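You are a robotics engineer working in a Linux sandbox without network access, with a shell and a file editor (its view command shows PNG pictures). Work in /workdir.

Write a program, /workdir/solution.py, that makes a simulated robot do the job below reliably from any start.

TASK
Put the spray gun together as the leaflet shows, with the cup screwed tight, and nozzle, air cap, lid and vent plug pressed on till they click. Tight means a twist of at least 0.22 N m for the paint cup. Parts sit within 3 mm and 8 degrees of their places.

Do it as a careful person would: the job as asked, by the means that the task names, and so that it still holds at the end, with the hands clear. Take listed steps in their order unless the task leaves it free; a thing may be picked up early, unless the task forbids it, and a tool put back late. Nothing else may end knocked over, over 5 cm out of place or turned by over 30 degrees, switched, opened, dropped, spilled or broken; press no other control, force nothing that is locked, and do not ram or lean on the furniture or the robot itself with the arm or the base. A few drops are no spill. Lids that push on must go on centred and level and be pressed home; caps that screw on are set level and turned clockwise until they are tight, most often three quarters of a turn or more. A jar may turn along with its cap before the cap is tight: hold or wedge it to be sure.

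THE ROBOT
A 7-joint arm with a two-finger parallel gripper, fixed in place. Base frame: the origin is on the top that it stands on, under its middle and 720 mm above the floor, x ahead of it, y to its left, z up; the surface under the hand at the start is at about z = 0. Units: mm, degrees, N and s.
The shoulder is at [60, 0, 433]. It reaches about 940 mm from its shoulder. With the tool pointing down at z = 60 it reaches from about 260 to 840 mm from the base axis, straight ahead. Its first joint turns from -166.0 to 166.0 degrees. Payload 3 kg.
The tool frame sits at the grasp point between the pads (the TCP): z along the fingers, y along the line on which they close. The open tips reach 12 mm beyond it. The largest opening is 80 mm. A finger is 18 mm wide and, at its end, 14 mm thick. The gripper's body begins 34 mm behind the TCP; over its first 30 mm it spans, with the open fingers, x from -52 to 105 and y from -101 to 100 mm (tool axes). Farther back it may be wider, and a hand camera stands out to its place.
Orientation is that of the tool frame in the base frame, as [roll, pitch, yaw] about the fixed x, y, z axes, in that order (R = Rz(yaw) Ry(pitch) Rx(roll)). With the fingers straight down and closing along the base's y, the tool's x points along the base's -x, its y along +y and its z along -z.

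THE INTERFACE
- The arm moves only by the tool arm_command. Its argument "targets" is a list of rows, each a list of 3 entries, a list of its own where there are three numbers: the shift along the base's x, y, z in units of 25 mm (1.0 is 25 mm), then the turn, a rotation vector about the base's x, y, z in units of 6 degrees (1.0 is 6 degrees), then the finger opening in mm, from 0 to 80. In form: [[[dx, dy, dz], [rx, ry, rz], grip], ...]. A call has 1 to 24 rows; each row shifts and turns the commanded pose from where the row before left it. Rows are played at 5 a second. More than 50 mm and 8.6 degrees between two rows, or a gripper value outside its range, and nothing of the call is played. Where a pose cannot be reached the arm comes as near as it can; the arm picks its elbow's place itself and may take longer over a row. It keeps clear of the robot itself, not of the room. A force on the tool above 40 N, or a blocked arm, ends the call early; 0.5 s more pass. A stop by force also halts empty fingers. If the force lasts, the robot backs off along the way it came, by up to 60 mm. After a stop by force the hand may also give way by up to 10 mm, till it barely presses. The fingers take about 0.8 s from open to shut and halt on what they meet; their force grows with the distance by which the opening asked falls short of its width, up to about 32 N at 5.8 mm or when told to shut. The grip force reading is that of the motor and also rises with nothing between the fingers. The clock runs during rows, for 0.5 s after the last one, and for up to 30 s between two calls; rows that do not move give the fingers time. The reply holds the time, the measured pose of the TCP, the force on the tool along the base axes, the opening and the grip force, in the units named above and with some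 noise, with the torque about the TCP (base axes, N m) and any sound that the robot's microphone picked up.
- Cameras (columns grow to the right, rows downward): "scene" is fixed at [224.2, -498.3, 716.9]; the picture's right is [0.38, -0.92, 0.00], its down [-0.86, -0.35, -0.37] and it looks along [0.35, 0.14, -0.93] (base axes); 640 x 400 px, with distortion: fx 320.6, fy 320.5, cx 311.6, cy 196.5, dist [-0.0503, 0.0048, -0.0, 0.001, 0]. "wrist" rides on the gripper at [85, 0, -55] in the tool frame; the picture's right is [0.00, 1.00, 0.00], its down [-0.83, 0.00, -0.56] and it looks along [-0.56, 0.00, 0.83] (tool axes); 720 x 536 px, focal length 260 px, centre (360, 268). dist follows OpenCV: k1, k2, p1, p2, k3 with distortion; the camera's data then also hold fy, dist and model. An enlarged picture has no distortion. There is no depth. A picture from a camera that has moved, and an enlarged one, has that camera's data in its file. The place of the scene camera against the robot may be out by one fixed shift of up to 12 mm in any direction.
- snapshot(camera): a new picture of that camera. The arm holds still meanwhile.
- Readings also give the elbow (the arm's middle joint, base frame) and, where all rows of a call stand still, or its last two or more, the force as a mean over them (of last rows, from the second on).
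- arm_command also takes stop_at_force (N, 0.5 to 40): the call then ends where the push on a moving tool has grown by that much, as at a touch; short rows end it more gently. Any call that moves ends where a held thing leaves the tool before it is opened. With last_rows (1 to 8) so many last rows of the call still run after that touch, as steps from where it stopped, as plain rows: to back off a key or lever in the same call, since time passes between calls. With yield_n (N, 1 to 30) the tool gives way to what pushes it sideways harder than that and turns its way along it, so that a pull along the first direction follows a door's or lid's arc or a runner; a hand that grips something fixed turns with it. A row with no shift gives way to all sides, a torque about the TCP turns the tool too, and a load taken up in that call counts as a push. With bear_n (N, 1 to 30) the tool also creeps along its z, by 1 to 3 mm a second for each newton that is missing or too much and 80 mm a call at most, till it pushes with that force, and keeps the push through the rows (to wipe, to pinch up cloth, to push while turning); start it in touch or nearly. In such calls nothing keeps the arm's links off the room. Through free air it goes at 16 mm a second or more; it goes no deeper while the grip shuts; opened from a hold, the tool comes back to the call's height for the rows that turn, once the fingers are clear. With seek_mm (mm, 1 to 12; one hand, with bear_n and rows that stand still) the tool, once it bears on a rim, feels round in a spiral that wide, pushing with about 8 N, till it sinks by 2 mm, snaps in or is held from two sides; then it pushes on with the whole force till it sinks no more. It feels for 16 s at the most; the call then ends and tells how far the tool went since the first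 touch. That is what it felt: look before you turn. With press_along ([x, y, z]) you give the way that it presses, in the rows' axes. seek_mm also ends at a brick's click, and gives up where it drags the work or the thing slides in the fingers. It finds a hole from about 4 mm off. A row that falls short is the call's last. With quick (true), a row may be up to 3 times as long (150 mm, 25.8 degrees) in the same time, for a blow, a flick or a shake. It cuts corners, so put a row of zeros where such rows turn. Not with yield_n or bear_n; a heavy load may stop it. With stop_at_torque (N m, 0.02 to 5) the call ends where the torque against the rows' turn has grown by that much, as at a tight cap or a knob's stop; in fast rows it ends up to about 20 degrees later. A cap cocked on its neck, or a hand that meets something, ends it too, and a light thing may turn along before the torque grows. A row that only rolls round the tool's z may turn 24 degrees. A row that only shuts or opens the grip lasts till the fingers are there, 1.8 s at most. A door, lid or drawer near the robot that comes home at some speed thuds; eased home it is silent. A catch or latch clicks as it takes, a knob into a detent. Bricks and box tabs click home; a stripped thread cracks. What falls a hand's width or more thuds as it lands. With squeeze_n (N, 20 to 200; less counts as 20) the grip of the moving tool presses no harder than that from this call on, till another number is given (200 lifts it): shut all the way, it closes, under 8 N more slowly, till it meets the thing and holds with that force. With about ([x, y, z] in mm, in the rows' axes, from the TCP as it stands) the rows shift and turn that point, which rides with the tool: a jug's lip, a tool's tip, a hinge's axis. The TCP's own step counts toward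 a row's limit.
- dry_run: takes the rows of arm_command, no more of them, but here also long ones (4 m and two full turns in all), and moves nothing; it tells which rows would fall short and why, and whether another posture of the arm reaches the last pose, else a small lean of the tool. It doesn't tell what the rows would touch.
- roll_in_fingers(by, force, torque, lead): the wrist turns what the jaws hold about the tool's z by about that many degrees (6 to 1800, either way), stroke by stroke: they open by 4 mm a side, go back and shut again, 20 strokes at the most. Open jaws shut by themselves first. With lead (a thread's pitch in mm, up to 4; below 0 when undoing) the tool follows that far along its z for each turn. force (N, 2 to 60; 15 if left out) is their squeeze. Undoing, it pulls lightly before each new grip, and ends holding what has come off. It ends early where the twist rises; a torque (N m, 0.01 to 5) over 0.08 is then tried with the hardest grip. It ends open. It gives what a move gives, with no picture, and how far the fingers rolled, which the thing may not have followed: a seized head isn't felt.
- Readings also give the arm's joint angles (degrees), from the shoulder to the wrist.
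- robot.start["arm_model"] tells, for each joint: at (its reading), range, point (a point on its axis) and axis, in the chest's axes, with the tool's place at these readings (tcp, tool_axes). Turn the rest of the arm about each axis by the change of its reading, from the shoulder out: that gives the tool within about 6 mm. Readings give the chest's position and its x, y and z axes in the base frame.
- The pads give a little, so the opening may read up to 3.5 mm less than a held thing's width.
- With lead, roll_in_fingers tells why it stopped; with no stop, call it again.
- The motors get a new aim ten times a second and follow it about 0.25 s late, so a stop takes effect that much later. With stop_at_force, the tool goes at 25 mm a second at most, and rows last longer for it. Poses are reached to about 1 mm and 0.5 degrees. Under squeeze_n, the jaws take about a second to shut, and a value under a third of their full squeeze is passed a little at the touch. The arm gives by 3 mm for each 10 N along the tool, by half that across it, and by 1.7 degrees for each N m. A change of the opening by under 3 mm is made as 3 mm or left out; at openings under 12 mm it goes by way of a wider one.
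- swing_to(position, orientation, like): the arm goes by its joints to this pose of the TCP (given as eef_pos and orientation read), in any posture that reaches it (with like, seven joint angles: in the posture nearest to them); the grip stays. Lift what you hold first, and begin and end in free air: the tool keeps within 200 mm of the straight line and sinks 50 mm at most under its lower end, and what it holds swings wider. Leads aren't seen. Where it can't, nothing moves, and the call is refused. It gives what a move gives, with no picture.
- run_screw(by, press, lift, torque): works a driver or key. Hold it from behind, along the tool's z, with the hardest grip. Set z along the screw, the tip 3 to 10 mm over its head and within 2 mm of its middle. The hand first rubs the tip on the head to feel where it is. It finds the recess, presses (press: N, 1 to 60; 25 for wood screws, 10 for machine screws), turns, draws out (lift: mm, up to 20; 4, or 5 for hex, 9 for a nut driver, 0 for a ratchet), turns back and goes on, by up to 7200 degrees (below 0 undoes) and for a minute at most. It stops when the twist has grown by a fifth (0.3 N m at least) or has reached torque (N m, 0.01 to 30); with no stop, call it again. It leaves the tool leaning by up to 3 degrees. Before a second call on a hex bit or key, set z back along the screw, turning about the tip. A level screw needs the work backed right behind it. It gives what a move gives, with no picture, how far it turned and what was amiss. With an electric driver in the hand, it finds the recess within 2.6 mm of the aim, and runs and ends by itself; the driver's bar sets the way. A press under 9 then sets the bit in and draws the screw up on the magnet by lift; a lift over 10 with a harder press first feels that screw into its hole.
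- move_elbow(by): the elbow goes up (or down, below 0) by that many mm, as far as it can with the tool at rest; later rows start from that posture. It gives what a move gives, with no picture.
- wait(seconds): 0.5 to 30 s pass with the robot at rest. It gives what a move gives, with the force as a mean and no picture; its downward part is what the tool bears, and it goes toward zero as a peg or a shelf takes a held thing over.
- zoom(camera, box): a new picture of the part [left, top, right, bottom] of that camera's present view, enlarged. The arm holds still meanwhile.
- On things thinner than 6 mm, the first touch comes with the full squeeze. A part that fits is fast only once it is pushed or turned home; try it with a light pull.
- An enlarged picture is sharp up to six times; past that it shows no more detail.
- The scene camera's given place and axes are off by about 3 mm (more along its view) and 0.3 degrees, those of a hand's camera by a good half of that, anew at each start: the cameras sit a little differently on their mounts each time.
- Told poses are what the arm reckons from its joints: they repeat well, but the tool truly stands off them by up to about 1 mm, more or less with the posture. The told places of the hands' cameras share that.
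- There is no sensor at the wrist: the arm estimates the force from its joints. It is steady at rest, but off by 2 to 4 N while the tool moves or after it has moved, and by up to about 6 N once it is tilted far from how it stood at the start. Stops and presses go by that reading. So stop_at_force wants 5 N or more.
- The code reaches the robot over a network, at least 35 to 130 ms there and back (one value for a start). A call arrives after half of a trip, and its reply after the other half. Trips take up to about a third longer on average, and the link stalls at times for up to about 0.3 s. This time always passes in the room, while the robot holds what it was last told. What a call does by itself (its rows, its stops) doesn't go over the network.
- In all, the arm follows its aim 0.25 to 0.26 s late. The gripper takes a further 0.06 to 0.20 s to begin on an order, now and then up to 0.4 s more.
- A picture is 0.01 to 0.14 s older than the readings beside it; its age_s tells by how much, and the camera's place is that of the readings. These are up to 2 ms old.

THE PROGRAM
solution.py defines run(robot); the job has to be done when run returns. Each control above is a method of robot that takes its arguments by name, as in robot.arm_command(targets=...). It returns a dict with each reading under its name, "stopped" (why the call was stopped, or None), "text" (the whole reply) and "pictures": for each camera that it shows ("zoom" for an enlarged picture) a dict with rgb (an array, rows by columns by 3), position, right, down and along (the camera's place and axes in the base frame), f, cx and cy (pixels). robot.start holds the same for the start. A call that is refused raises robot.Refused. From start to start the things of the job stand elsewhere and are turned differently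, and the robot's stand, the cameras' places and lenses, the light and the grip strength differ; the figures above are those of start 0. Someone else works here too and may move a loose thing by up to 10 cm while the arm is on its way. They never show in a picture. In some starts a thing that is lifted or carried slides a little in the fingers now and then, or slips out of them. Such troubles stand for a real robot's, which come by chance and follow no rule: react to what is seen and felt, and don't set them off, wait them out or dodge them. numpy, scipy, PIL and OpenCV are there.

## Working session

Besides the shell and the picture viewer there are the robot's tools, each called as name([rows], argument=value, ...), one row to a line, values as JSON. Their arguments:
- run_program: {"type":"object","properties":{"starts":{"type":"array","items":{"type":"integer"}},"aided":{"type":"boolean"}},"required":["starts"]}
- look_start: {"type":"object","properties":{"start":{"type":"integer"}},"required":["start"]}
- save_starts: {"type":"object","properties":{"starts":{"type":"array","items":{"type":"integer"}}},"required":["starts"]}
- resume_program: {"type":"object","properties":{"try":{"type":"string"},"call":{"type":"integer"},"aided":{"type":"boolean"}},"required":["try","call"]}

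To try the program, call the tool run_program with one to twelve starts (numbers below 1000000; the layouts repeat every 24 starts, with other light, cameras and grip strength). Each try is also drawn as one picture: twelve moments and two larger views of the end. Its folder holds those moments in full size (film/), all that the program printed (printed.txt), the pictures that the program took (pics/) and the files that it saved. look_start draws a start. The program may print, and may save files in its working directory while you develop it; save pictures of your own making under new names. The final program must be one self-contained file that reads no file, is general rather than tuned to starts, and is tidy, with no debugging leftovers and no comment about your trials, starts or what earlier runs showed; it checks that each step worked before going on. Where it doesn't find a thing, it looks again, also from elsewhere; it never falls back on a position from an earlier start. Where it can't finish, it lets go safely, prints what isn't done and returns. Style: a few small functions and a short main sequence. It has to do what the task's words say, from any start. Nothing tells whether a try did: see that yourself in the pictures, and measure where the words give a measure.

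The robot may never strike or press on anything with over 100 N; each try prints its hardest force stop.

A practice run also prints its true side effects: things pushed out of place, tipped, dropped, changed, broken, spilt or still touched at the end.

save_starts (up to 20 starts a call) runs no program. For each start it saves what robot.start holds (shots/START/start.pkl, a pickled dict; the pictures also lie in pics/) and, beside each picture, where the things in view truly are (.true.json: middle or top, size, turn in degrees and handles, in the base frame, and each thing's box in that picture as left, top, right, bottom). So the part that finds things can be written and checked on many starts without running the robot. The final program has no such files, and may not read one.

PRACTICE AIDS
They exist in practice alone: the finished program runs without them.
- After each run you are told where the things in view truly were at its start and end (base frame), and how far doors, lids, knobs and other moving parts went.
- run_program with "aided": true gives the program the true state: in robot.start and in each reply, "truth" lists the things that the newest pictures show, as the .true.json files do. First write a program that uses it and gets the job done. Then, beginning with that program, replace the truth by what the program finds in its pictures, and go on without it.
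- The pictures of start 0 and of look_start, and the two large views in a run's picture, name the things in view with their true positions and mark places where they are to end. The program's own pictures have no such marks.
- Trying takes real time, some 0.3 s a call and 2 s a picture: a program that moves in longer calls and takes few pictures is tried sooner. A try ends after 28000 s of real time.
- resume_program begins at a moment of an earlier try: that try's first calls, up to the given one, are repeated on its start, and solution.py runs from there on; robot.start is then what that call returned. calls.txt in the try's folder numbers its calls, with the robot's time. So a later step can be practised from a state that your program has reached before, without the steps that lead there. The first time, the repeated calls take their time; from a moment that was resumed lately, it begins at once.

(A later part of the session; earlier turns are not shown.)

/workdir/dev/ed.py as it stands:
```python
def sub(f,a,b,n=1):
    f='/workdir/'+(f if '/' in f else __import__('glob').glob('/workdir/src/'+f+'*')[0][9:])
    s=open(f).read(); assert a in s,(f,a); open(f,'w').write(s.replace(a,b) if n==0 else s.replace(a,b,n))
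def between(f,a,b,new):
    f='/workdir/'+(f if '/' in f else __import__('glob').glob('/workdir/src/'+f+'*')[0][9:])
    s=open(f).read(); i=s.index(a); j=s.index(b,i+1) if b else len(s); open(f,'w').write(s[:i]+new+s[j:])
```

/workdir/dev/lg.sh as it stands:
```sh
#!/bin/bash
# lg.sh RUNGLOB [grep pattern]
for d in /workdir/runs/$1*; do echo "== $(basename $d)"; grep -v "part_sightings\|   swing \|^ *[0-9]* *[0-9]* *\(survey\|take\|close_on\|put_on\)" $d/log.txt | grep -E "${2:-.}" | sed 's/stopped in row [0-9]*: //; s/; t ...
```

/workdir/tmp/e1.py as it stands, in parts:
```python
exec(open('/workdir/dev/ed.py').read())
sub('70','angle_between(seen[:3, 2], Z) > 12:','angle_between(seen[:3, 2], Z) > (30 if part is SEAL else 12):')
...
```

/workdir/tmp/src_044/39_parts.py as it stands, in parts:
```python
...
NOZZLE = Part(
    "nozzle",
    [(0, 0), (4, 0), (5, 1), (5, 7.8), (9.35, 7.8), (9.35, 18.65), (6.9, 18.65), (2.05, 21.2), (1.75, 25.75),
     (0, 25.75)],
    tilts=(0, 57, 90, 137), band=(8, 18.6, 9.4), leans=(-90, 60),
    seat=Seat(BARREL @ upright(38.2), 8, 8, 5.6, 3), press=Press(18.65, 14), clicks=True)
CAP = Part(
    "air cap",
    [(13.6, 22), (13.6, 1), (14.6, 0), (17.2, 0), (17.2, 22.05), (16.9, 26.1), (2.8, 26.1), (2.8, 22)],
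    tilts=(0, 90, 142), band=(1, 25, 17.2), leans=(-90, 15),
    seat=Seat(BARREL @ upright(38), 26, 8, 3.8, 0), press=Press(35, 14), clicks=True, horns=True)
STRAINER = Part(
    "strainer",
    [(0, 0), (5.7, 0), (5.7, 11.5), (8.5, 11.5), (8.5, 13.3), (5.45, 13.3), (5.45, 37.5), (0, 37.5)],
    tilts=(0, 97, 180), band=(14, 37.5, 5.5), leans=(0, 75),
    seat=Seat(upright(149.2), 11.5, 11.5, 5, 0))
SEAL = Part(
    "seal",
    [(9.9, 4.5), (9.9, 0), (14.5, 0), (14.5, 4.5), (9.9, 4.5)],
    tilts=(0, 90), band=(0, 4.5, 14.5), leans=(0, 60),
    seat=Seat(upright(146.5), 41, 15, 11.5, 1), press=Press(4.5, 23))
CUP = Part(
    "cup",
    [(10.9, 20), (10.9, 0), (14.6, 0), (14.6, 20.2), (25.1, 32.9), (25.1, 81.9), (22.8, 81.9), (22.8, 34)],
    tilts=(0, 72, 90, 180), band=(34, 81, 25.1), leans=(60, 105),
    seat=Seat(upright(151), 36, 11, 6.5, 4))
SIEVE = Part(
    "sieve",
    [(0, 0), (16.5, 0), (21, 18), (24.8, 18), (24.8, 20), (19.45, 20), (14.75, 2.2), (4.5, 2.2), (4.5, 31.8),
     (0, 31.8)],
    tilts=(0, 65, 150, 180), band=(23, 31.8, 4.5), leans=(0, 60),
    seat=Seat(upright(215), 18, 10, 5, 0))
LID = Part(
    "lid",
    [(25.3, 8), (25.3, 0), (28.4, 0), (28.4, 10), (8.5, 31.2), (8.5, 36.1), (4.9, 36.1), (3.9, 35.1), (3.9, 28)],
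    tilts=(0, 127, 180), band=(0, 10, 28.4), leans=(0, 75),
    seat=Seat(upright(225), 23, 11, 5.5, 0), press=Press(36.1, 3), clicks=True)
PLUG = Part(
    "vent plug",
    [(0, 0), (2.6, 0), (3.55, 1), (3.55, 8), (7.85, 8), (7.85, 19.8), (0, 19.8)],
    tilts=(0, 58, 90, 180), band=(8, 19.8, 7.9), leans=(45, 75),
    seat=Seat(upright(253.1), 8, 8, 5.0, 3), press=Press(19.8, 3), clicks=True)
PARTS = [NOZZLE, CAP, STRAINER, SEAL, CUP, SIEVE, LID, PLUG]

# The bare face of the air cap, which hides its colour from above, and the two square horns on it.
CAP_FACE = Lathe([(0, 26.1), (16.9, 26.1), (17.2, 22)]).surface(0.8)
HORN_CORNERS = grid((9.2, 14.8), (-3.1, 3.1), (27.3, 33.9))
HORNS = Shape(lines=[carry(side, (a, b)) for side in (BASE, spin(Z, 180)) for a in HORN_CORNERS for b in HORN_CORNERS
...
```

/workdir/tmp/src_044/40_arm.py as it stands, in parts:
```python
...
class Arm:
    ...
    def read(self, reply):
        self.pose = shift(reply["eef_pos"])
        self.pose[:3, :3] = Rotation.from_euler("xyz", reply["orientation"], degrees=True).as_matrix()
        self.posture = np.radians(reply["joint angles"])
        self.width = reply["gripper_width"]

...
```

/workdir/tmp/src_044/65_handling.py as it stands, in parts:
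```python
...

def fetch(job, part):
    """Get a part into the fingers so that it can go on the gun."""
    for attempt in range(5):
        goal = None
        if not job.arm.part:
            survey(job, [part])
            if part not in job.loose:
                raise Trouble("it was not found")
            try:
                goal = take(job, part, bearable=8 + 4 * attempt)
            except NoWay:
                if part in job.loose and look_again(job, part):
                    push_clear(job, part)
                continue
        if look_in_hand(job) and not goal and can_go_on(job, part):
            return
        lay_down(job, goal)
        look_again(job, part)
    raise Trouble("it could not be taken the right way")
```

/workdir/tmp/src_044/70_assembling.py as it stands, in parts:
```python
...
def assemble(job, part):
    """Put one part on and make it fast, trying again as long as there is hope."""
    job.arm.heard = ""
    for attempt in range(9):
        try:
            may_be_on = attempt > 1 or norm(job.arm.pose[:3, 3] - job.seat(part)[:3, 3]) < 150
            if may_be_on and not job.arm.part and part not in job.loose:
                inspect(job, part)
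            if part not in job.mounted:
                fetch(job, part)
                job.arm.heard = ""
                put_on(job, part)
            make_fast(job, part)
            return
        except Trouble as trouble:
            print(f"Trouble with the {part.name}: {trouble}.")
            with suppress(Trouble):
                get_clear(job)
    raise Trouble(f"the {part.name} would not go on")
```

```bash
cd /workdir; dev/lg.sh 044_start152 "" 200 | grep -n -A14 "DROP sieve"; dev/lg.sh 044_start158 "" 200 | grep -n -A24 "DROP strainer"; dev/lg.sh 044_start153 "" 200 | grep -A40 "DROP vent"
```

```text
153: 596 718 >>> DROP sieve at [1. -1. 276.] w 0.0
154- 596 718 >>> Trouble with the sieve: it is not in the fingers.
155- 596 718 get_clear
156- 600 722 look_at_seat [0.39 0.74 1.19] 0.80 0.5s
157- 600 722 look_on_gun [-0.31 0.28 -0.52] 0.80 col 0.89 tilt 0.3 [0.22 0.2 0.1 ] v072_onsieve 0.9s
158- 602 724 look_at_seat [0.38 0.74 1.18] 0.78 0.6s
159- 602 724 look_on_gun [-0.31 0.27 -0.54] 0.80 col 0.91 tilt 0.2 [0.22 0.2 0.1 ] v073_onsieve 1.0s
160- 602 724 >>> The sieve is on.
161- 602 724 choose_taking lid direct c2.0 lean 0 tilt 1 open 12 held [0. -0. 12.82] at [149. -147. 18.] 1.7s
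162- 606 731 best_sighting v074_closelid 0.2s
163- 608 733 best_sighting v075_closelid 0.4s
164- 608 733 look_before_taking True [22.01 -95.4 0.01 -0.7 0.28 0.06] 0.02 0.72 err [-0.15 1.21 0.07] v076_prelid 3.5s
165- 608 733 choose_taking lid direct c1.8 lean -0 tilt 0 open 12 held [0. 0. 12.82] at [98. -230. 18.] 0.2s
166- 612 739 best_sighting v077_closelid 0.4s
167- 612 739 look_before_taking True [-0.73 -0.03 0.01 -0.03 0.09 0.01] 0.83 0.84 err [-0.86 1.18 0.08] v078_prelid 2.2s
121: 384 445 >>> DROP strainer at [10. -17. 210.] w 0.0
122- 384 445 >>> Trouble with the strainer: it is not in the fingers.
123- 384 445 get_clear
124- 388 449 look_at_seat [-0.27 -0.61 -0.26] 0.76 0.3s
125- 388 449 look_on_gun None 0.40 col 0.00 tilt -1.0 [-35.21 -93.21 -159.95] v055_onstrainer 1.0s
126- 391 453 identify v056_survey [] 0.3s
127- 391 453 choose_taking strainer MOVE c5.6 lean 105 tilt 8 open 18 held [18.64 0. 4.42] at [-34. -95. 8.] 1.5s
128- 394 458 best_sighting v057_closestrainer 0.3s
129- 394 458 look_before_taking True [-2.11 0.31 0.01 -0.37 -0.01 0.6 ] 0.82 0.82 err [0.16 0.04 -0.41] v058_prestrainer 1.6s
130- 418 475 look_in_hand True [0.23 -0.19 -0.68 -0.03 0.37 -0.12] 0.85 0.85 w 15.8 err [0.28 -0.39 0.73] v059_handstrainer 0.9s
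131- 418 475 lay_down
132- 433 492 best_sighting v060_closestrainer 0.3s
133- 433 492 choose_taking strainer direct c5.5 lean 60 tilt 37 open 16 held [19.45 -0. 22.51] at [100. -201. 8.] 0.3s
134- 436 495 best_sighting v061_closestrainer 0.2s
135- 436 495 look_before_taking True [0.37 -0.56 0.01 -0.5 0. 0.21] 0.86 0.86 err [0.98 -0.66 -0.51] v062_prestrainer 1.6s
136- 460 511 look_in_hand True [-0.31 -0.31 0.17 -0.12 -0.7 0.21] 0.74 0.75 w 9.7 err [0.79 0.11 -0.45] v063_handstrainer 0.8s
137- 467 519 look_in_hand True [-0.33 0.49 -0.71 0.06 0.45 -0.11] 0.77 0.77 w 9.7 err [0.66 -0.39 0.13] v064_handstrainer 0.8s
138- 469 521 look_at_seat [-0.4 0.12 -0.13] 0.79 v065_seatstrainer 0.4s
139- 479 529 look_at_seat [-0.44 0.19 0.27] 0.78 v066_seatstrainer 0.4s
140- 479 529 look_on_gun [0.02 -0.05 -1.28] 0.84 col 0.20 HELD tilt 1.5 [-0.42 0.79 0.05] v067_onstrainer 0.8s
141- 479 529 feel_in True 0.8s
142- 489 542 look_at_seat [-0.21 -0.25 -0.03] 0.76 0.3s
143- 489 542 look_on_gun [-0.09 -0.06 0.26] 0.83 col 0.74 tilt 0.8 [-0.42 0.79 0.05] v068_onstrainer 0.6s
144- 489 542 >>> The strainer is on.
145- 489 542 choose_taking seal direct c8.8 lean -45 tilt 45 open 12 held [-9.48 0. 12.68] at [-320. -25. 20.] 8.7s
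1098 1378 >>> DROP vent plug at [-41. -202. 54.] w 0.0
1098 1378 >>> Trouble with the vent plug: it is not in the fingers.
1098 1378 get_clear
1101 1381 identify v175_survey [] 0.5s
1101 1381 choose_taking vent plug direct c4.4 lean 45 tilt 45 open 12 held [8.24 0. 19.92] at [-43. -206. 8.] 0.1s
1105 1386 best_sighting v176_closeventplug 0.5s
1105 1386 look_before_taking True [-0.04 -0.21 0.01 -0.2 -0.12 0.01] 0.84 0.84 err [-0.21 0.61 -0.16] v177_preventplug 2.1s
1129 1404 look_in_hand True [-0.2 -0.37 -0.35 -0.17 -0.23 0.16] 0.84 0.86 w 14.8 err [0.56 1.04 0.13] v178_handventplug 1.0s
1136 1412 look_in_hand True [0.3 -0.41 0.27 -0.04 -0.06 0.04] 0.90 0.90 w 14.8 err [1.05 0.34 -0.06] v179_handventplug 0.8s
1138 1414 look_at_seat [-0.32 -0.13 0.37] 0.74 v180_seatventplug 1.0s
1148 1422 . {'stop_at_force': 8} at [7.62 4. 281. ] F [-1.1 -1.7 2.2] w 14.8 FSTOP []
1150 1426 . {'stop_at_force': 15} at [8.22 3.9 274.5 ] F [-1.7 0.2 -6.9] w 14.8 FSTOP ['heard: snap']
1152 1427 look_at_seat [-0.48 0.07 0.47] 0.80 v181_seatventplug 0.9s
1152 1427 look_on_gun [-0.01 0.06 0.38] 0.88 col 0.69 HELD tilt 0.5 [0.23 -0.51 1. ] v182_onventplug 1.6s
1152 1427 feel_in True 1.7s
1161 1437 look_at_seat [-0.33 -0.33 0.61] 0.76 0.8s
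1161 1437 look_on_gun [-0.08 0.03 0.57] 0.93 col 0.86 tilt 1.7 [0.23 -0.51 2. ] v183_onventplug 1.1s
1161 1437 >>> The vent plug is on.
```

```bash
cd /workdir; dev/lg.sh 044_start152 "" 200 | sed -n '168,215p'; dev/lg.sh 044_start158 "" 200 | sed -n '145,200p'
```

```text
 636 758 look_in_hand True [0.43 0.65 -0.41 0.07 0.14 0. ] 0.76 0.76 w 55.5 err [-0.18 0.71 0.28] v079_handlid 1.1s
 643 768 . {} at [0.58 -0.57 269.2 ] F [0.42 -0. 3.7 ] w 14.8 ['heard: snap']
 643 768 >>> DROP lid at [1. -1. 269.] w 14.8
 647 770 look_in_hand False [0. 0. 0. 0. 0. 0.] 0.14 0.34 w 14.8 err [0.1 -0.36 31.97] v080_handlid 1.0s
 647 770 >>> Trouble with the lid: it has slipped in the fingers.
 647 770 get_clear
 650 772 . {'stop_at_force': 15} at [0.58 -0.57 269.2 ] F [1.34 0.21 0.8 ] w 14.8 FSTOP []
 652 773 look_in_hand False [0. 0. 0. 0. 0. 0.] 0.15 0.33 w 14.8 err [0.1 -0.35 31.97] v081_handlid 1.1s
 652 773 lay_down
 654 773 REFUSED [57.4 7.8 17.1 143.4 -4.2 28.9 -34.8] [181. 455. 233.7] {}
 655 773 >>> Trouble with the lid: it is not in the fingers.
 655 773 get_clear
 656 778 . {} at [0.3 -104.59 233.6 ] F [1.06 0.49 0.3 ] w 79.8 ['heard: thud, thud']
 659 780 look_at_seat [0.31 0.82 1.14] 0.78 0.7s
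 659 780 look_on_gun None 0.28 col 0.22 tilt -1.0 [221.6 82.8 -225.05] v082_onlid 1.9s
 662 786 identify v083_survey ['lid'] 1.2s
 665 793 identify v084_survey [] 0.9s
 665 793 choose_taking lid direct c2.2 lean 0 tilt 1 open 12 held [-0. -0. 12.82] at [220. 83. 18.] 0.7s
 668 797 best_sighting v085_closelid 0.4s
 668 797 look_before_taking True [0.71 -0.52 0.01 -0.55 -0.11 0. ] 0.83 0.83 err [-0.32 -1.39 0.05] v086_prelid 2.4s
 692 815 look_in_hand True [0.11 0.04 -0.54 -0.21 -0.31 -0. ] 0.70 0.70 w 55.8 err [-0.44 -1.53 0.18] v087_handlid 1.1s
 699 823 look_in_hand True [-0.02 0.09 -0.06 0.03 -0.34 -0. ] 0.69 0.70 w 55.8 err [0.01 -0.66 0.33] v088_handlid 1.0s
 701 825 look_at_seat [0.02 -0.5 0.71] 0.60 v089_seatlid 0.8s
 717 840 . {'stop_at_force': 15} at [-0.84 -1. 238. ] F [-1.56 -1.98 0.2 ] w 55.8 FSTOP ['heard: snap']
 719 840 look_at_seat [-0.08 -0.3 0.75] 0.57 v090_seatlid 0.8s
 719 840 look_on_gun [0.05 -0.13 0.26] 0.73 col 0.83 HELD tilt 0.2 [0.22 0.2 -0.05] v091_onlid 2.0s
 719 840 feel_in True 2.1s
 725 847 look_at_seat [-0.05 -0.52 0.84] 0.68 0.7s
 725 847 look_on_gun [0.04 -0.1 0.17] 0.86 col 0.76 tilt 0.0 [0.22 0.2 -0.05] v092_onlid 1.1s
 725 847 >>> The lid is on.
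 725 847 choose_taking vent plug direct c5.1 lean 67 tilt 23 open 12 held [13.71 0. 14.29] at [-306. 83. 8.] 1.7s
 730 860 best_sighting v093_closeventplug 0.4s
 730 860 look_before_taking True [1.75 -0.32 0.01 0.22 -0.41 0.42] 0.78 0.80 err [-0.21 1.2 -0.15] v094_preventplug 2.0s
 746 874 look_in_hand True [-0.08 0.13 0.2 0.01 -1.47 -0.03] 0.81 0.81 w 14.5 err [0.51 0.25 -0.52] v095_handventplug 0.7s
 749 880 . {} at [-221.56 58.68 152.9 ] F [0.71 -0.28 -0.6 ] w 22.5 ['heard: thud']
 751 882 >>> DROP vent plug at [-221. 58. 153.] w 0.0
 751 882 >>> Trouble with the vent plug: it is not in the fingers.
 751 882 get_clear
 754 886 identify v096_survey [] 0.5s
 754 886 choose_taking vent plug direct c2.2 lean 23 tilt 22 open 12 held [6.47 0. 18.83] at [-142. 81. 10.] 2.5s
 759 897 best_sighting v097_closeventplug 0.5s
 759 897 look_before_taking True [2.93 -0.51 19.78 -0. -179.85 -2.52] 0.23 0.86 err [0.5 -1.93 -0.14] v098_preventplug 2.0s
 759 897 choose_taking vent plug MOVE c9.6 lean 135 tilt 44 open 12 held [7.49 -0. 1.37] at [-140. 78. 10.] 5.3s
 764 912 best_sighting v099_closeventplug 0.4s
 764 912 look_before_taking True [-1.89 2.17 0. -0.41 0.27 0.11] 0.79 0.92 err [-1.44 0.17 -0.14] v100_preventplug 1.9s
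 788 930 look_in_hand True [-0.43 0.7 0.18 -0.07 0.66 -0.07] 0.84 0.85 w 14.5 err [-1.21 0.22 -0.45] v101_handventplug 0.8s
 788 930 lay_down
 804 951 best_sighting v102_closeventplug 0.4s
 489 542 choose_taking seal direct c8.8 lean -45 tilt 45 open 12 held [-9.48 0. 12.68] at [-320. -25. 20.] 8.7s
 494 558 best_sighting v069_closeseal 0.3s
 494 558 look_before_taking True [0.36 0.83 0. 0.11 0.12 0.01] 0.88 0.89 err [0.89 -0.69 -0.74] v070_preseal 2.1s
 516 574 look_in_hand True [0.22 -0.05 -0.12 0.11 -2.12 0.12] 0.93 0.93 w 27.3 err [0.94 -0.51 -0.39] v071_handseal 1.1s
 523 584 >>> DROP seal at [3. -3. 208.] w 0.0
 523 584 >>> Trouble with the seal: it is not in the fingers.
 523 584 get_clear
 530 590 look_at_seat [-0.74 -0.51 -0.18] 0.76 0.4s
 530 590 look_on_gun [0.25 0.14 7.69] 0.79 col 0.68 tilt 3.0 [-0.42 0.79 7.25] v072_onseal 0.6s
 532 591 look_at_seat [-0.74 -0.48 -0.16] 0.76 0.4s
 532 591 look_on_gun [0.25 0.13 7.63] 0.80 col 0.69 tilt 2.9 [-0.42 0.79 7.25] v073_onseal 0.7s
 549 607 . {'stop_at_force': 7} at [-0.49 0.57 171.3 ] F [-1.34 -0.92 1.3 ] w 22.9 FSTOP []
 551 610 . {'stop_at_force': 16} at [-0.07 0.43 169.5 ] F [-0.36 -1.06 0.3 ] w 22.9 FSTOP []
 553 615 . {'stop_at_force': 24} at [0. 0.22 163.5 ] F [-0.71 -1.13 1.6 ] w 22.9 FSTOP []
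 558 619 press_home True 0.6s
 561 622 look_at_seat [0.16 -0.27 0.37] 0.78 0.4s
 561 622 look_on_gun [0.57 -0.13 -0.29] 0.79 col 0.57 tilt 0.6 [0.28 0.08 0.25] v074_onseal 0.7s
 561 622 >>> The seal is on.
 561 622 choose_taking cup direct c4.0 lean 90 tilt 0 open 12 held [40.63 0. 3.2 ] at [-147. 105. 25.] 3.2s
 565 631 best_sighting v075_closecup 0.7s
 565 631 look_before_taking True [0.22 1.76 -0.03 -0.41 -0.06 0.09] 0.72 0.72 err [0.98 0.4 1.12] v076_precup 2.6s
 589 649 look_in_hand True [-0.56 0.4 0.57 -0.1 -0.58 0.18] 0.61 0.61 w 48.7 err [0.32 -0.23 -0.1 ] v077_handcup 1.0s
 589 649 SWING with part
 597 666 >>> DROP cup at [1. -3. 234.] w 48.7
 601 668 look_in_hand False [0. 0. 0. 0. 0. 0.] 0.17 0.27 w 48.7 err [0.74 -0.84 39.07] v078_handcup 1.2s
 601 668 >>> Trouble with the cup: it has slipped in the fingers.
 601 668 get_clear
 604 671 . {'stop_at_force': 15} at [1.27 -2.89 233.9 ] F [-1.06 -1.91 0.1 ] w 48.7 FSTOP []
 606 671 look_in_hand False [0. 0. 0. 0. 0. 0.] 0.15 0.27 w 48.7 err [0.64 -0.84 39.08] v079_handcup 1.2s
 606 671 lay_down
 609 677 . {} at [106.05 -203.58 70.9 ] F [2.61 -1.63 9. ] w 49.1 ['heard: thud']
 615 682 . {'stop_at_force': 6} at [102.66 -202.02 30.3 ] F [-1.42 -1.13 -0.3 ] w 48.3 FSTOP []
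 622 688 best_sighting v080_closecup 0.6s
 622 688 choose_taking cup direct c3.6 lean 60 tilt 31 open 12 held [50.45 -0. 32.32] at [78. -179. 24.] 0.3s
 625 695 best_sighting v081_closecup 0.5s
 625 695 look_before_taking True [0.24 -0.43 -0. -0.01 -0.61 -0.11] 0.73 0.73 err [0.66 -1.31 -0.07] v082_precup 2.4s
 649 712 look_in_hand True [-0.22 0.31 -0.11 -0.14 0.07 0.41] 0.66 0.66 w 49.1 err [-0. -0.77 -0.19] v083_handcup 1.1s
 656 723 look_in_hand True [-0.23 0.7 1.11 -0.12 -1.44 0.2 ] 0.50 0.54 w 48.9 err [0.26 -0.33 -0.53] v084_handcup 1.1s
 658 725 look_at_seat [-0.05 -0.27 -0.31] 0.52 v085_seatcup 0.6s
 666 733 . {'stop_at_force': 8} at [-1.56 -2.04 215.1 ] F [1.06 -2.05 0.1 ] w 49.1 FSTOP []
 668 734 look_at_seat [-0.39 -0.02 -0.26] 0.72 v086_seatcup 0.5s
 668 734 look_on_gun [-0.09 0.05 4.24] 0.50 col 0.51 HELD tilt 0.3 [-0.42 0.79 4.05] v087_oncup 1.6s
 668 734 feel_in True 1.6s
 677 745 look_at_seat [-0.35 -0.31 0.08] 0.72 0.4s
 677 745 look_on_gun [-0.11 0.12 3.93] 0.68 col 0.65 tilt 0.7 [-0.42 0.79 4.05] v088_oncup 0.8s
 677 745 screw_tight cup
 682 753 . {'bear_n': 5} at [0.99 0.08 226.9 ] F [-0.07 -1.2 4.8 ] w 49.6 []
 683 797 . roll_in_fingers {'by': 720, 'force': 30, 'torque': 0.33, 'lead': 1.5} at [-0.14 0.36 223.5 ] F [-0.64 -0.92 -0.4 ] w 74.5 ['fingers rolled: 720.0', 'strokes: 5']
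 684 836 . roll_in_fingers {'by': 720, 'force': 30, 'torque': 0.33, 'lead': 1.5} at [0.14 0.5 221.9 ] F [-0.21 0.07 -0.8 ] w 74.8 the twist at the wrist rose to the torque asked for ['fingers rolled: 
 690 842 look_at_seat [-0.23 -0.38 -0.39] 0.80 0.4s
 690 842 look_on_gun [-0.12 -0.03 0.03] 0.67 col 0.82 tilt 0.2 [-0.42 0.79 0.05] v089_oncup 1.7s
 690 842 >>> The cup is on.
 690 842 choose_taking sieve direct c1.8 lean -0 tilt 1 open 12 held [-3. -0. 35.] at [-70. -137. 16.] 1.9s
 694 850 best_sighting v090_closesieve 0.7s
 694 850 look_before_taking True [-0.05 0.33 0. 0.03 0.63 0.03] 0.88 0.88 err [0.28 -0.47 -0.11] v091_presieve 2.8s
 714 868 >>> DROP sieve at [-69. -137. 91.] w 0.0
```

```bash
cd /workdir; ls runs/044_start152 | grep -v "^v" ; cat runs/044_start152/printed.txt | tail -30; cat runs/044_start158/printed.txt | tail -30
```

```text
calls.txt
film
film.png
log.txt
pics
printed.txt
solution.py
drops 7 lost []
drops 8 lost []
```

```bash
cd /workdir; cat src/40_arm.py; cat src/50_planning.py
```

```text
# ---------------------------------------------------------------- the arm

MOUNT = frame((85, 0, -55), (-0.5623, 0, 0.8269), Y)
LENS = (259.6, 360.0, 268.0)
PICTURE_SIZE = np.array([720, 536])


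def tool_for_view(target, look, up, distance):
    """The tool pose at which the hand camera sees the target in the part of its picture that the hand leaves free."""
    camera = frame(target - unit(look) * distance, look, np.cross(up, look)) @ spin(X, -10)
    return camera @ inverse(MOUNT)


class Arm:
    """Moves the robot and keeps its latest readings.

    part is what it holds, held that part's pose in the tool frame, offers how often it was brought to the gun so held.
    """

    def __init__(self, robot, room):
        self.robot, self.room = robot, room
        self.opening, self.heard, self.table_colour = 80.0, "", TABLE_COLOUR
        self.part, self.held, self.offers = None, None, 0
        self.read(robot.start)
        self.aim = self.pose
        self.told_mount = inverse(self.pose) @ Picture(robot.start["pictures"]["wrist"]).pose
        self.mount = self.told_mount

    def read(self, reply):
        self.pose = shift(reply["eef_pos"])
        self.pose[:3, :3] = Rotation.from_euler("xyz", reply["orientation"], degrees=True).as_matrix()
        self.posture = np.radians(reply["joint angles"])
        self.width = reply["gripper_width"]

    def call(self, control, **arguments):
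        try:
            reply = getattr(self.robot, control)(**arguments)
        except self.robot.Refused as refusal:
            raise NoWay(f"{control} was refused: {refusal}") from None
        self.heard += "".join(line for line in reply.get("text", "").splitlines() if line.startswith("heard"))
        if "eef_pos" in reply:
            self.read(reply)
        if reply.get("stopped") or control in ("swing_to", "roll_in_fingers"):
            self.aim = self.pose
        if self.part and (self.width < 3 or "left the tool" in (reply.get("stopped") or "")):
            self.part = None
            raise Trouble("it is not in the fingers")
        return reply

    def balls(self):
        return np.vstack([hand_balls(self.width), self.part.balls(self.held)]) if self.part else hand_balls(self.width)

    def proud_of(self, seat):
        """How far the part in the fingers is from a seat, along the seat's axis."""
        return local(seat, (self.pose @ self.held)[:3, 3])[2]

    def rows_through(self, poses):
        steps = [difference(a, b) for a, b in zip([self.aim, *poses], poses)]
        return [[(move / 25).tolist(), (turn / 6).tolist(), self.opening] for move, turn in steps]

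    def can_follow(self, poses):
        """Whether the links stay clear on a straight move through the poses, and the robot finds them in reach."""
        poses = poses[::-1][::(len(poses) + 23) // 24][::-1]
        gaps = self.room.gaps_along(self.posture, poses, self.balls(), with_tool=False)
        if gaps.min() < min(-5, gaps[0] - 2):
            return False
        return "would fall short" not in self.call("dry_run", targets=self.rows_through(poses))

    def trace(self, poses, **options):
        """Move the arm's aim through poses, a row for each; gives the reason if it was stopped."""
        if not self.can_follow(poses):
            raise Trouble("the arm cannot go that way")
        rows, self.aim = self.rows_through(poses), poses[-1]
        for first in range(0, len(rows), 24):
            stopped = self.call("arm_command", targets=rows[first:first + 24], **options)["stopped"]
            if stopped:
                return stopped
        return None

    def line(self, pose, step=25.0, turn=7.0, **options):
        """Move the arm's aim straight to a pose, by at most step mm and turn degrees a row."""
        return self.trace(in_steps(self.aim, pose, step, turn), **options)

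    def move(self, pose, step=25.0, **options):
        """Move straight to a pose through what should be free air."""
        for allowed in (2.5, 6.0):
            stopped = self.line(pose, step, **options)
            if stopped:
                raise Trouble("a move was stopped: " + stopped)
            if norm(self.pose[:3, 3] - pose[:3, 3]) < allowed:
                return
            self.aim = self.pose
        raise Trouble("a move fell short")

    def settle(self, pose):
        """Bring the tool exactly to a pose close by, in free air."""
        for _ in range(4):
            move, rotation = difference(self.pose, pose)
            if norm(move) < 0.3 and norm(rotation) < 0.4:
                break
            self.line(moved(self.aim, 0.7 * move, 0.7 * rotation), step=2.0, turn=2.0)

    def rest(self, count=1, **options):
        self.call("arm_command", targets=[[[0, 0, 0], [0, 0, 0], self.opening]] * count, **options)

    def push(self, direction, force, most=17.9):
        """Go on slowly along a direction till the push has grown by that force; tells whether it did."""
        farthest = shift(most * unit(direction)) @ self.aim
        return bool(self.line(farthest, step=max(0.75, most / 23.9), stop_at_force=force))

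    def bear(self, direction, force, rows=3, **options):
        """Creep along a direction till the tool pushes with that force."""
        self.rest(rows, bear_n=force, press_along=unit(direction).tolist(), **options)
        self.aim = self.pose

    def grip(self, opening):
        if opening != self.opening:
            self.opening = float(opening)
            self.rest()

    def swing(self, start, goal, splits=5):
        """Swing by the joints from one posture to another; in halves if the swing is wide or the robot refuses it."""
        axes, origins = link_frames(goal[None])
        try:
            if not is_gentle(start, goal):
                raise NoWay("a swing is too wide")
            reply = self.call("swing_to", position=origins[6][0].tolist(), like=np.degrees(goal).tolist(),
                              orientation=Rotation.from_matrix(axes[6][0]).as_euler("xyz", degrees=True).tolist())
        except NoWay:
            if not splits:
                raise
            self.swing(start, (start + goal) / 2, splits - 1)
            self.swing((start + goal) / 2, goal, splits - 1)
            return
        if reply["stopped"]:
            raise Trouble("a swing was stopped: " + reply["stopped"])

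    def travel(self, pose, posture):
        """Swing to a tool pose, in this posture, round all obstacles."""
        path = self.room.route(self.posture, posture, self.balls())
        if path is None:
            raise NoWay("no free path")
        for start, goal in zip(path, path[1:]):
            self.swing(start, goal)
        if norm(self.pose[:3, 3] - pose[:3, 3]) > 5:
            raise NoWay("a swing fell short")

    def choose(self, options, balls=None, effort=40):
        """Of (cost, poses) options, the index and the first posture of the cheapest that the arm can follow."""
        balls = self.balls() if balls is None else balls
        found = []
        for index in np.argsort([cost for cost, _ in options]):
            cost, poses = options[index]
            if found and (cost > min(found)[0] or len(found) >= effort):
                break
            postures, _, costs = self.room.postures_along(poses, balls)
            if len(postures):
                costs = cost + costs + 0.1 * norm(postures - self.posture)
                found.append((costs.min(), index, postures[np.argmin(costs)]))
        return sorted(found)

    def go_to_best(self, options):
        """Travel to the first pose of the best option that works; gives that option's index."""
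        problem = NoWay("out of reach")
        for _, index, posture in self.choose(options)[:4]:
            try:
                self.travel(options[index][1][0], posture)
                return index
            except NoWay as trouble:
                problem = trouble
        raise problem

    def carry_to_best(self, options):
        """Like go_to_best, but slowly and low over the table if the arm can, since a part may slip."""
        balls, turns, found = self.balls(), [], []
        for index, (cost, poses) in enumerate(options):
            short = difference(self.pose, poses[0])[1]
            turns += [(cost + norm(turn) / 150, index, turn)
                      for turn in (short, short - 360 * unit(short)) if norm(turn) < 250]
        for cost, index, turn in sorted(turns, key=itemgetter(0))[:24]:
            if found and cost > min(found)[0] - 0.5:
                break
            way = self.room.low_way(self.pose, options[index][1][0], turn, balls)
            ends = self.room.postures_along(way, balls, self.posture[None])[1] if way else []
            costs = self.room.postures_along(options[index][1], balls, ends)[2] if len(ends) else []
            found += [(cost + end_cost, len(found), index, way) for end_cost in costs]
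        for *_, index, way in sorted(found)[:3]:
            poses = options[index][1]
            if self.can_follow(way[1:] + poses[1:]):
                if self.trace(way[1:]):
                    raise Trouble("it was stopped on its way")
                return index
        return self.go_to_best(options)

    def picture(self, points=None):
        """A picture of the hand camera at rest, enlarged so that it just holds the points."""
        self.rest()
        if points is None:
            picture = Picture(self.call("snapshot", camera="wrist")["pictures"]["wrist"])
        else:
            seen = local(self.pose @ self.mount, points)
            pixels = np.clip(LENS[0] * seen[:, :2] / np.maximum(seen[:, 2:], 20) + LENS[1:], 0, PICTURE_SIZE)
            size = PICTURE_SIZE * np.clip(((np.ptp(pixels, axis=0) + 12) / PICTURE_SIZE).max(), 1 / 6, 1)
            corner = np.clip((pixels.min(0) + pixels.max(0) - size) / 2, 0, PICTURE_SIZE - size)
            area = np.concatenate([corner, corner + size]).round().astype(int).tolist()
            picture = Picture(self.call("zoom", camera="wrist", box=area)["pictures"]["zoom"])
        picture.tool = picture.pose @ inverse(self.told_mount)
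        picture.pose = picture.tool @ self.mount
        picture.opening, picture.table_colour = self.width, self.table_colour
        return picture


# ---------------------------------------------------------------- choosing how to take and set a part

BACK_OFF = 42.0
LIFT = 14.0
STAND_OFF = 35.0

# The poses in which a part may be let go, the direction from which it comes, and from how far it is guided.
Goal = namedtuple("Goal", "poses out depth is_seat")
Plan = namedtuple("Plan", "cost tool opening posture held")


def tilt_cost(pose):
    return (angle_between(pose[..., :3, 2], -Z) / 75) ** 2


def backed(tool, distance):
    return tool @ shift((0, 0, -distance))


def hovering(tool):
    return shift(LIFT * Z) @ backed(tool, BACK_OFF)


def least_gaps(room, ways, part, opening, width):
    """For each way (ways, poses, 4, 4), the least clearance of the fingers and of the hand's body along it."""
    fingers = np.vstack([hand_balls(opening)[len(HAND_BALLS):], hand_balls(width)[len(HAND_BALLS):]])
    return [room.tool_gap(ways.reshape(-1, 4, 4), balls, [part.name]).reshape(len(ways), -1).min(1)
            for balls in (fingers, HAND_BALLS)]


def seat_goal(part, seat):
    poses = [seat @ upright(part.seat.proud) @ spin(Z, roll) for roll in part.rolls]
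    return Goal(np.array(poses), seat[:3, 2], part.seat.clear, True)


def remoteness(points):
    """How far points lie outside the ring round the robot where it works best."""
    return np.maximum(0, np.abs(norm((points - SHOULDER)[:, :2]) - 490) - 110)


def table_goal(room, bench, part, tilt, near):
    """The goal of letting a part go at this tilt on an open spot of the table, near a point."""
    spots = carry(bench.gun, grid(np.arange(-420, 421, 20), np.arange(-240, 121, 20), [0]))
    space = gap_to(room.blocks(["table", part.name]), (spots + 30 * Z)[:, None], np.zeros(1), far=150.0)
    space -= remoteness(spots) + norm(spots - near) / 10
    spot = spots[np.argmax(space)]
    poses = [shift(spot + Z) @ spin(Z, yaw) @ part.lying(tilt) @ spin(Z, roll)
             for yaw in range(0, 360, 30) for roll in (0, 180)]
    return Goal(np.array(poses), Z, 0.0, False)


def ways_to_set(room, part, goal, held, least=0.2):
    """Options (cost, poses) for bringing a held part to its goal and taking the hand away."""
    tools = goal.poses @ inverse(held)
    out = [shift(goal.out * distance) @ tools for distance in np.linspace(goal.depth + STAND_OFF, 0, 5)]
    back = [backed(tools, distance) for distance in (12, 28, BACK_OFF)]
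    fingers, body = least_gaps(room, np.stack(out + back, 1), part, part.width + 8, part.width)
    costs = tilt_cost(tools) + np.maximum(0, 1 - fingers / 2) + 2 * np.maximum(0, 1 - body / 10)
    if part is CAP:
        horns_off_level = np.abs(90 - angle_between(goal.poses[:, :3, 0], Z))
        costs += horns_off_level / 10
    return [(costs[k], [out[0][k], out[2][k], tools[k], back[-1][k]])
            for k in np.flatnonzero((fingers > least) & (body > least + 2))]


def spread_of(room, part, pose, gripped, grasps, for_seat):
    """Of grasps that differ only by a shift, a spread of those that keep the hand off the table and the gun."""
    helds = np.array([grasp.held for grasp in grasps])
    tools = gripped @ inverse(helds)
    tips = grid([-9, 9], [-part.width / 2 - 17, part.width / 2 + 17], [-7, 12], [1]).T
    good = (tools @ tips)[:, 2].min(1) > carry(pose, part.skin)[:, 2].min() + 0.6
    if for_seat:
        good &= (inverse(helds) @ tips)[:, 2].min(1) > part.band[0] - part.seat.proud
    picked = []
    for k in np.flatnonzero(good):
        if len(picked) < 14 and (norm(helds[picked, :3, 3] - helds[k, :3, 3]) > max(2, part.length / 12)).all():
            picked.append(k)
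    return [grasps[k] for k, gap in zip(picked, room.tool_gap(tools[picked], HAND_BALLS, [part.name])) if gap > 2]


def ways_to_take(room, part, pose, gripped, grasps):
    """Those of the grasps that are free, as (cost, tool pose, opening).

    The part lies at pose, and the closing fingers bring it to the pose gripped.
    """
    if not grasps:
        return []
    tools, skin = gripped @ inverse([grasp.held for grasp in grasps]), carry(pose, part.skin)
    costs = room.reluctance(tools) + [grasp.cost for grasp in grasps]
    between = local(tools[0], skin)
    between = between[(np.abs(between[:, 0]) < 12) & (between[:, 2] < 13)]
    width = max(part.width, 2 * np.abs(between[:, 1]).max(initial=0))
    ways = np.stack([backed(tools, distance) for distance in (0, 5, 10, 16, 24, 33)]
                    + [shift(LIFT * Z) @ tools, hovering(tools)], 1)
    hand = hand_balls(width + 1.5)
    centres = np.einsum("nwij,kj->nwki", ways[:, :6, :3, :3], hand[:, :3]) + ways[:, :6, None, :3, 3]
    own = gap_to(part.blocks(pose), centres.reshape(len(tools), -1, 3), np.tile(hand[:, 3], 6), far=1.0)
    carried = np.array([room.tool_gap(way[-2:], part.balls(grasp.held), [part.name]).min()
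                        for grasp, way in zip(grasps, ways)])
    resting = min(0, gap_to(room.blocks([part.name]), skin[None], np.zeros(len(skin)))[0])
    found = []
    for opening, extra in ((min(80.0, width + 12), 0.0), (width + 5, 1.0)):
        fingers, body = least_gaps(room, ways, part, opening, part.width)
        beside = least_gaps(room, shift(3 * Z) @ ways[:, :4], part, opening, part.width)[0]
        total = (costs + extra + np.maximum(0, 1 - fingers / 1.5) + 3 * np.maximum(0, 1 - beside / 3.5)
                 + 3 * np.maximum(0, 1 - body / 12))
        free = (fingers > 0.5) & (body > 1) & (own > 0.5) & (carried > resting - 1) & (width < 75)
        found += [(total[k], tools[k], opening) for k in np.flatnonzero(free)]
    return sorted(found, key=itemgetter(0))


def within_reach(tool):
    wrist = local(tool, SHOULDER) + WRIST_TO_TCP[2] * Z
    return np.hypot(norm(wrist[:2]) + WRIST_TO_TCP[0], wrist[2]) < norm(UPPER_ARM) + norm(FOREARM) + 12


def attitudes(part, pose, loose):
    """(cost, lean, gripped pose) for each way of setting the hand over a part, the likeliest first.

    With loose, the fingers may also come down askew or off centre, and turn or push the part as they shut.
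    """
    standing = abs(pose[2, 2]) > 0.99
    level = pose if standing else frame(pose[:3, 3], pose[:3, 2], np.cross(Z, pose[:3, 2]))
    poses = [(0.0, level @ spin(Z, roll)) for roll in range(0, 360, 10 if standing else 5)]
    if loose:
        middle = carry(pose, Z * sum(part.band[:2]) / 2)
        askew = [(abs(skew) / 20, shift(middle) @ spin(Z, skew) @ shift(-middle) @ level @ spin(Z, roll))
                 for skew in range(-90, 91, 15) for roll in (0, 180)]
        poses += [(cost + abs(offset) / 6, turned @ shift(offset * X))
                  for cost, turned in (poses if standing else askew)
                  for offset in (0, -15, 15, -28, 28) if cost or offset]
    found = []
    for lean, grasps in part.grasps.items():
        release = inverse(grasps[0].held)
        for cost, gripped in poses:
            tool = gripped @ release
            if tool[2, 2] < -0.2 and abs(tool[2, 1]) < 0.7 and within_reach(tool):
                total = cost + abs(lean - part.leans[0]) / 40 + tilt_cost(tool) + 3 * abs(tool[2, 1])
                found.append((total, lean, gripped))
    return sorted(found, key=itemgetter(0))


def plan_taking(arm, part, pose, goal, loose=False):
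    """The best ways to take a part so that it can also be brought to the goal."""
    plans, setting, failures, enough = [], {}, Counter(), np.inf
    for base, lean, gripped in attitudes(part, pose, loose):
        if base > enough:
            break
        if failures[lean] > (40 if part is CAP else 8) or goal.is_seat and lean > part.leans[1]:
            continue
        grasps = spread_of(arm.room, part, pose, gripped, part.grasps[lean], goal.is_seat)
        for cost, tool, opening in ways_to_take(arm.room, part, pose, gripped, grasps)[:3]:
            held = inverse(tool) @ (pose if part is CAP and goal.is_seat else gripped)
            key = tuple(np.round(held[:3] * [10, 10, 10, 0.3]).ravel())
            if key not in setting:
                set_down = arm.choose(ways_to_set(arm.room, part, goal, held), hand_balls(part.width), effort=3)
                setting[key] = set_down[0][0] if set_down else np.inf
            if np.isinf(setting[key]):
                failures[lean] += 1
                continue
            way_down = [hovering(tool), backed(tool, 20), tool]
            for total, _, posture in arm.choose([(base + cost, way_down)], hand_balls(80)):
                plans.append(Plan(total + setting[key], tool, opening, posture, held))
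                enough = min(enough, total - min(cost, 3.5) - 0.2 + (setting[key] if part is CAP else 0))
            break
    return sorted(plans, key=lambda plan: plan.cost)


DOWNWARD = np.array([spin(X, 180) @ spin(Z, turn) @ spin(Y, tilt)
                     for turn, tilt in grid(range(0, 360, 15), (-35, -28, -15, 0, 15, 28, 35, 42, 50))])


def openness(room, part, middle):
    """How much room the hand and the fingers have round and over a part whose middle is at that point."""
    tools, blocks = shift(middle + 8 * Z) @ DOWNWARD[::4], room.blocks(["table", part.name])
    gaps = np.where([within_reach(tool) for tool in tools], room.tool_gap(tools, HAND_BALLS[::-2], [part.name]), -50)
    beside = gap_to(blocks, middle[None, None], np.array([part.radius]), far=20.0)[0]
    over = gap_to(blocks, middle + grid([0], [0], range(80, 140, 8))[None], np.zeros(8))[0]
    return 3 * np.log(np.exp(gaps / 12).mean()) + beside / 10 + over / 12


def open_runs(room, part, pose):
    """The free shifts of a part along the table, with what each gains in openness, the best first."""
    blocks, skin, runs = room.blocks(["table", part.name]), carry(pose, part.skin) + Z, []
    before = openness(room, part, part.middle(pose))
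    for bearing in range(0, 360, 15):
        moves = np.arange(0, 121, 10)[:, None] * heading(bearing)
        gaps = gap_to(blocks, skin + moves[:, None], np.zeros(len(skin)))
        runs += [(openness(room, part, part.middle(pose) + moves[k]) - before - k / 20, moves[k])
                 for k in (1, 2, 3, 5, 8, 12) if gaps[:k + 1].min() > min(0, gaps[0]) - 2]
    return sorted((run for run in runs if run[0] > 0.6), key=itemgetter(0), reverse=True)


def ways_to_push(room, part, pose, move, opening, side):
    """Options (cost, poses) for pushing a part along the table with the finger on that side, or with both (side 0)."""
    way, skin, hand = unit(move), carry(pose, part.skin), hand_balls(opening)
    starts, across = frame(0 * Z, Z, way) @ DOWNWARD, np.cross(Z, way)
    tips = hand[(hand[:, 3] == 0) & (side * hand[:, 1] >= 0), :3] @ starts[:, :3, :3].transpose(0, 2, 1)
    heights = skin[:, 2].min() + 0.6 * min(17.0, part.width, np.ptp(skin[:, 2])) - tips[..., 2].min(1)
    low = tips[..., 2] + heights[:, None] < max(skin[:, 2].max(), skin[:, 2].min() + 8)
    behind = (skin @ way).min() - 3 - np.where(low, tips @ way, -np.inf).max(1)
    aside = (part.middle(pose) - np.average(tips, 1, np.dstack([low] * 3))) @ across
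    starts[:, :3, 3] = np.column_stack([behind, aside, heights]) @ [way, across, Z]
    closing, pointing = starts[:, :3, 1], starts[:, :3, 2]
    costs = tilt_cost(starts) + 3 * (pointing @ way) ** 2 + 2 * np.abs(closing @ way * (closing @ across))
    offsets = (0, -3, 3, -6, 6) if side else (0, -5, 5, -10, 10)
    starts = np.concatenate([shift(offset * across) @ starts for offset in offsets])
    costs = np.concatenate([costs + abs(offset) / 12 + abs(side) / 2 for offset in offsets]) + room.reluctance(starts)
    ways = np.stack([backed(starts, distance) for distance in (BACK_OFF, 20, 8)]
                    + [shift(share ** 2 * move) @ starts for share in np.linspace(0, 1, 9)]
                    + [backed(shift(move) @ starts, BACK_OFF)], 1)
    for step, balls in ((3, hand[::7]), (11, hand[::7]), (3, hand), (5, hand), (2, hand), (1, hand)):
        free = room.tool_gap(ways[:, step], balls, [part.name] * (step > 3)) > 0.5
        ways, costs = ways[free], costs[free]
    ways, costs = ways[np.argsort(costs)[:80]], np.sort(costs)[:80]
    if not len(ways):
        return []
    fingers, body = least_gaps(room, ways, part, opening, opening)
    costs += 2 * np.maximum(0, 1 - fingers / 3) + 3 * np.maximum(0, 1 - body / 12)
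    return [(costs[k], list(ways[k, [0, 3, 9, 11, 12]]))
            for k in np.argsort(costs) if fingers[k] > 0.7 and body[k] > 2][:25]


def plan_pushing(arm, part, pose):
    """The best ways to push a part to where it can be taken, as (cost, opening, poses)."""
    found = []
    for gain, move in open_runs(arm.room, part, pose):
        if found and -2 * gain > min(found, key=itemgetter(0))[0] - 1:
            break
        for opening, side in ((0, 0), (80, 1), (80, -1)):
            options = ways_to_push(arm.room, part, pose, move, opening, side)
            found += [(cost - 2 * gain, opening, options[k][1])
                      for cost, k, _ in arm.choose(options, hand_balls(opening), 2)]
    return sorted(found, key=itemgetter(0))
```

```bash
cd /workdir; cat > /tmp/e.py <<'EOF'
exec(open('/workdir/dev/ed.py').read())
sub('65','''def fetch(job, part):
    """Get a part into the fingers so that it can go on the gun."""
    for attempt in range(5):
        goal = None
        if not job.arm.part:
''','''def fetch(job, part):
    """Get a part into the fingers so that it can go on the gun; after a vain try, first see to the part under it."""
    for attempt in range(5):
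        goal = None
        if not job.arm.part:
            if job.arm.offers and part in LOOSE_UNDER:
                assemble(job, LOOSE_UNDER[part])
''')
sub('39','''PARTS = [NOZZLE, CAP, STRAINER, SEAL, CUP, SIEVE, LID, PLUG]
''','''PARTS = [NOZZLE, CAP, STRAINER, SEAL, CUP, SIEVE, LID, PLUG]

# What lies loosely under a part, and may come out with it if it is taken away again.
LOOSE_UNDER = {SEAL: STRAINER, CUP: STRAINER, LID: SIEVE}
''')
sub('70','''    job.arm.heard = ""
    for attempt in range(9):''','''    job.arm.heard, job.arm.offers = "", 0
    for attempt in range(9):''')
EOF
python3 /tmp/e.py; dev/lg.sh 044_start151 "" 200 | grep -A16 "DROP strainer";  dev/lg.sh 044_start153 "" 200 | grep -A16 "DROP strainer"
```

```text
 332 330 >>> DROP strainer at [0. 1. 197.] w 0.0
 332 330 >>> Trouble with the strainer: it is not in the fingers.
 332 330 get_clear
 337 335 look_at_seat [-0.09 -0.2 -0.11] 0.79 0.3s
 337 335 look_on_gun None 0.45 col 0.00 tilt -1.0 [203.65 161.55 -159.95] v041_onstrainer 0.9s
 341 343 identify v042_survey ['strainer'] 0.1s
 344 346 identify v043_survey ['strainer'] 0.1s
 347 349 identify v044_survey ['strainer'] 0.1s
 351 354 identify v045_survey [] 0.2s
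 354 365 best_sighting v046_closestrainer 0.2s
 354 365 push_clear strainer
 354 365 >>> Trouble with the x: there is no way to take it or to push it
 354 365 >>> LOST strainer no way
 354 365 choose_taking seal direct c5.7 lean 23 tilt 23 open 12 held [8.52 0. 13.31] at [-246. -57. 20.] 5.5s
 359 380 best_sighting v047_closeseal 0.2s
 359 380 look_before_taking True [0.55 1.67 5.24 21.3 -1.42 -0.34] 0.50 0.75 err [0.25 0.14 0.33] v048_preseal 2.0s
 359 380 choose_taking seal direct c1.6 lean 0 tilt 21 open 12 held [2. 0. 11.4] at [-247. -56. 25.] 0.4s
 470 633 >>> DROP strainer at [5. 4. 203.] w 0.0
 470 633 >>> Trouble with the strainer: it is not in the fingers.
 470 633 get_clear
 474 638 look_at_seat [-0.2 0.17 0.45] 0.68 0.3s
 474 638 look_on_gun None 0.44 col 0.00 tilt -1.0 [-51.79 14.43 -154.95] v097_onstrainer 0.8s
 477 642 identify v098_survey ['strainer'] 0.1s
 480 644 identify v099_survey [] 0.2s
 484 655 best_sighting v100_closestrainer 0.2s
 484 655 push_clear strainer
 484 655 >>> Trouble with the x: there is no way to take it or to push it
 484 655 >>> LOST strainer no way
 484 655 choose_taking seal direct c5.1 lean 7 tilt 7 open 12 held [3.37 -0. 13.45] at [-224. -55. 20.] 6.2s
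 488 669 best_sighting v101_closeseal 0.3s
 488 669 look_before_taking True [-0.24 1.71 0.03 0.01 0.06 0. ] 0.79 0.79 err [0.32 0.79 -0.73] v102_preseal 1.8s
 512 687 >>> DROP seal at [-222. -57. 72.] w 0.0
 512 687 >>> Trouble with the seal: it is not in the fingers.
 512 687 get_clear
```

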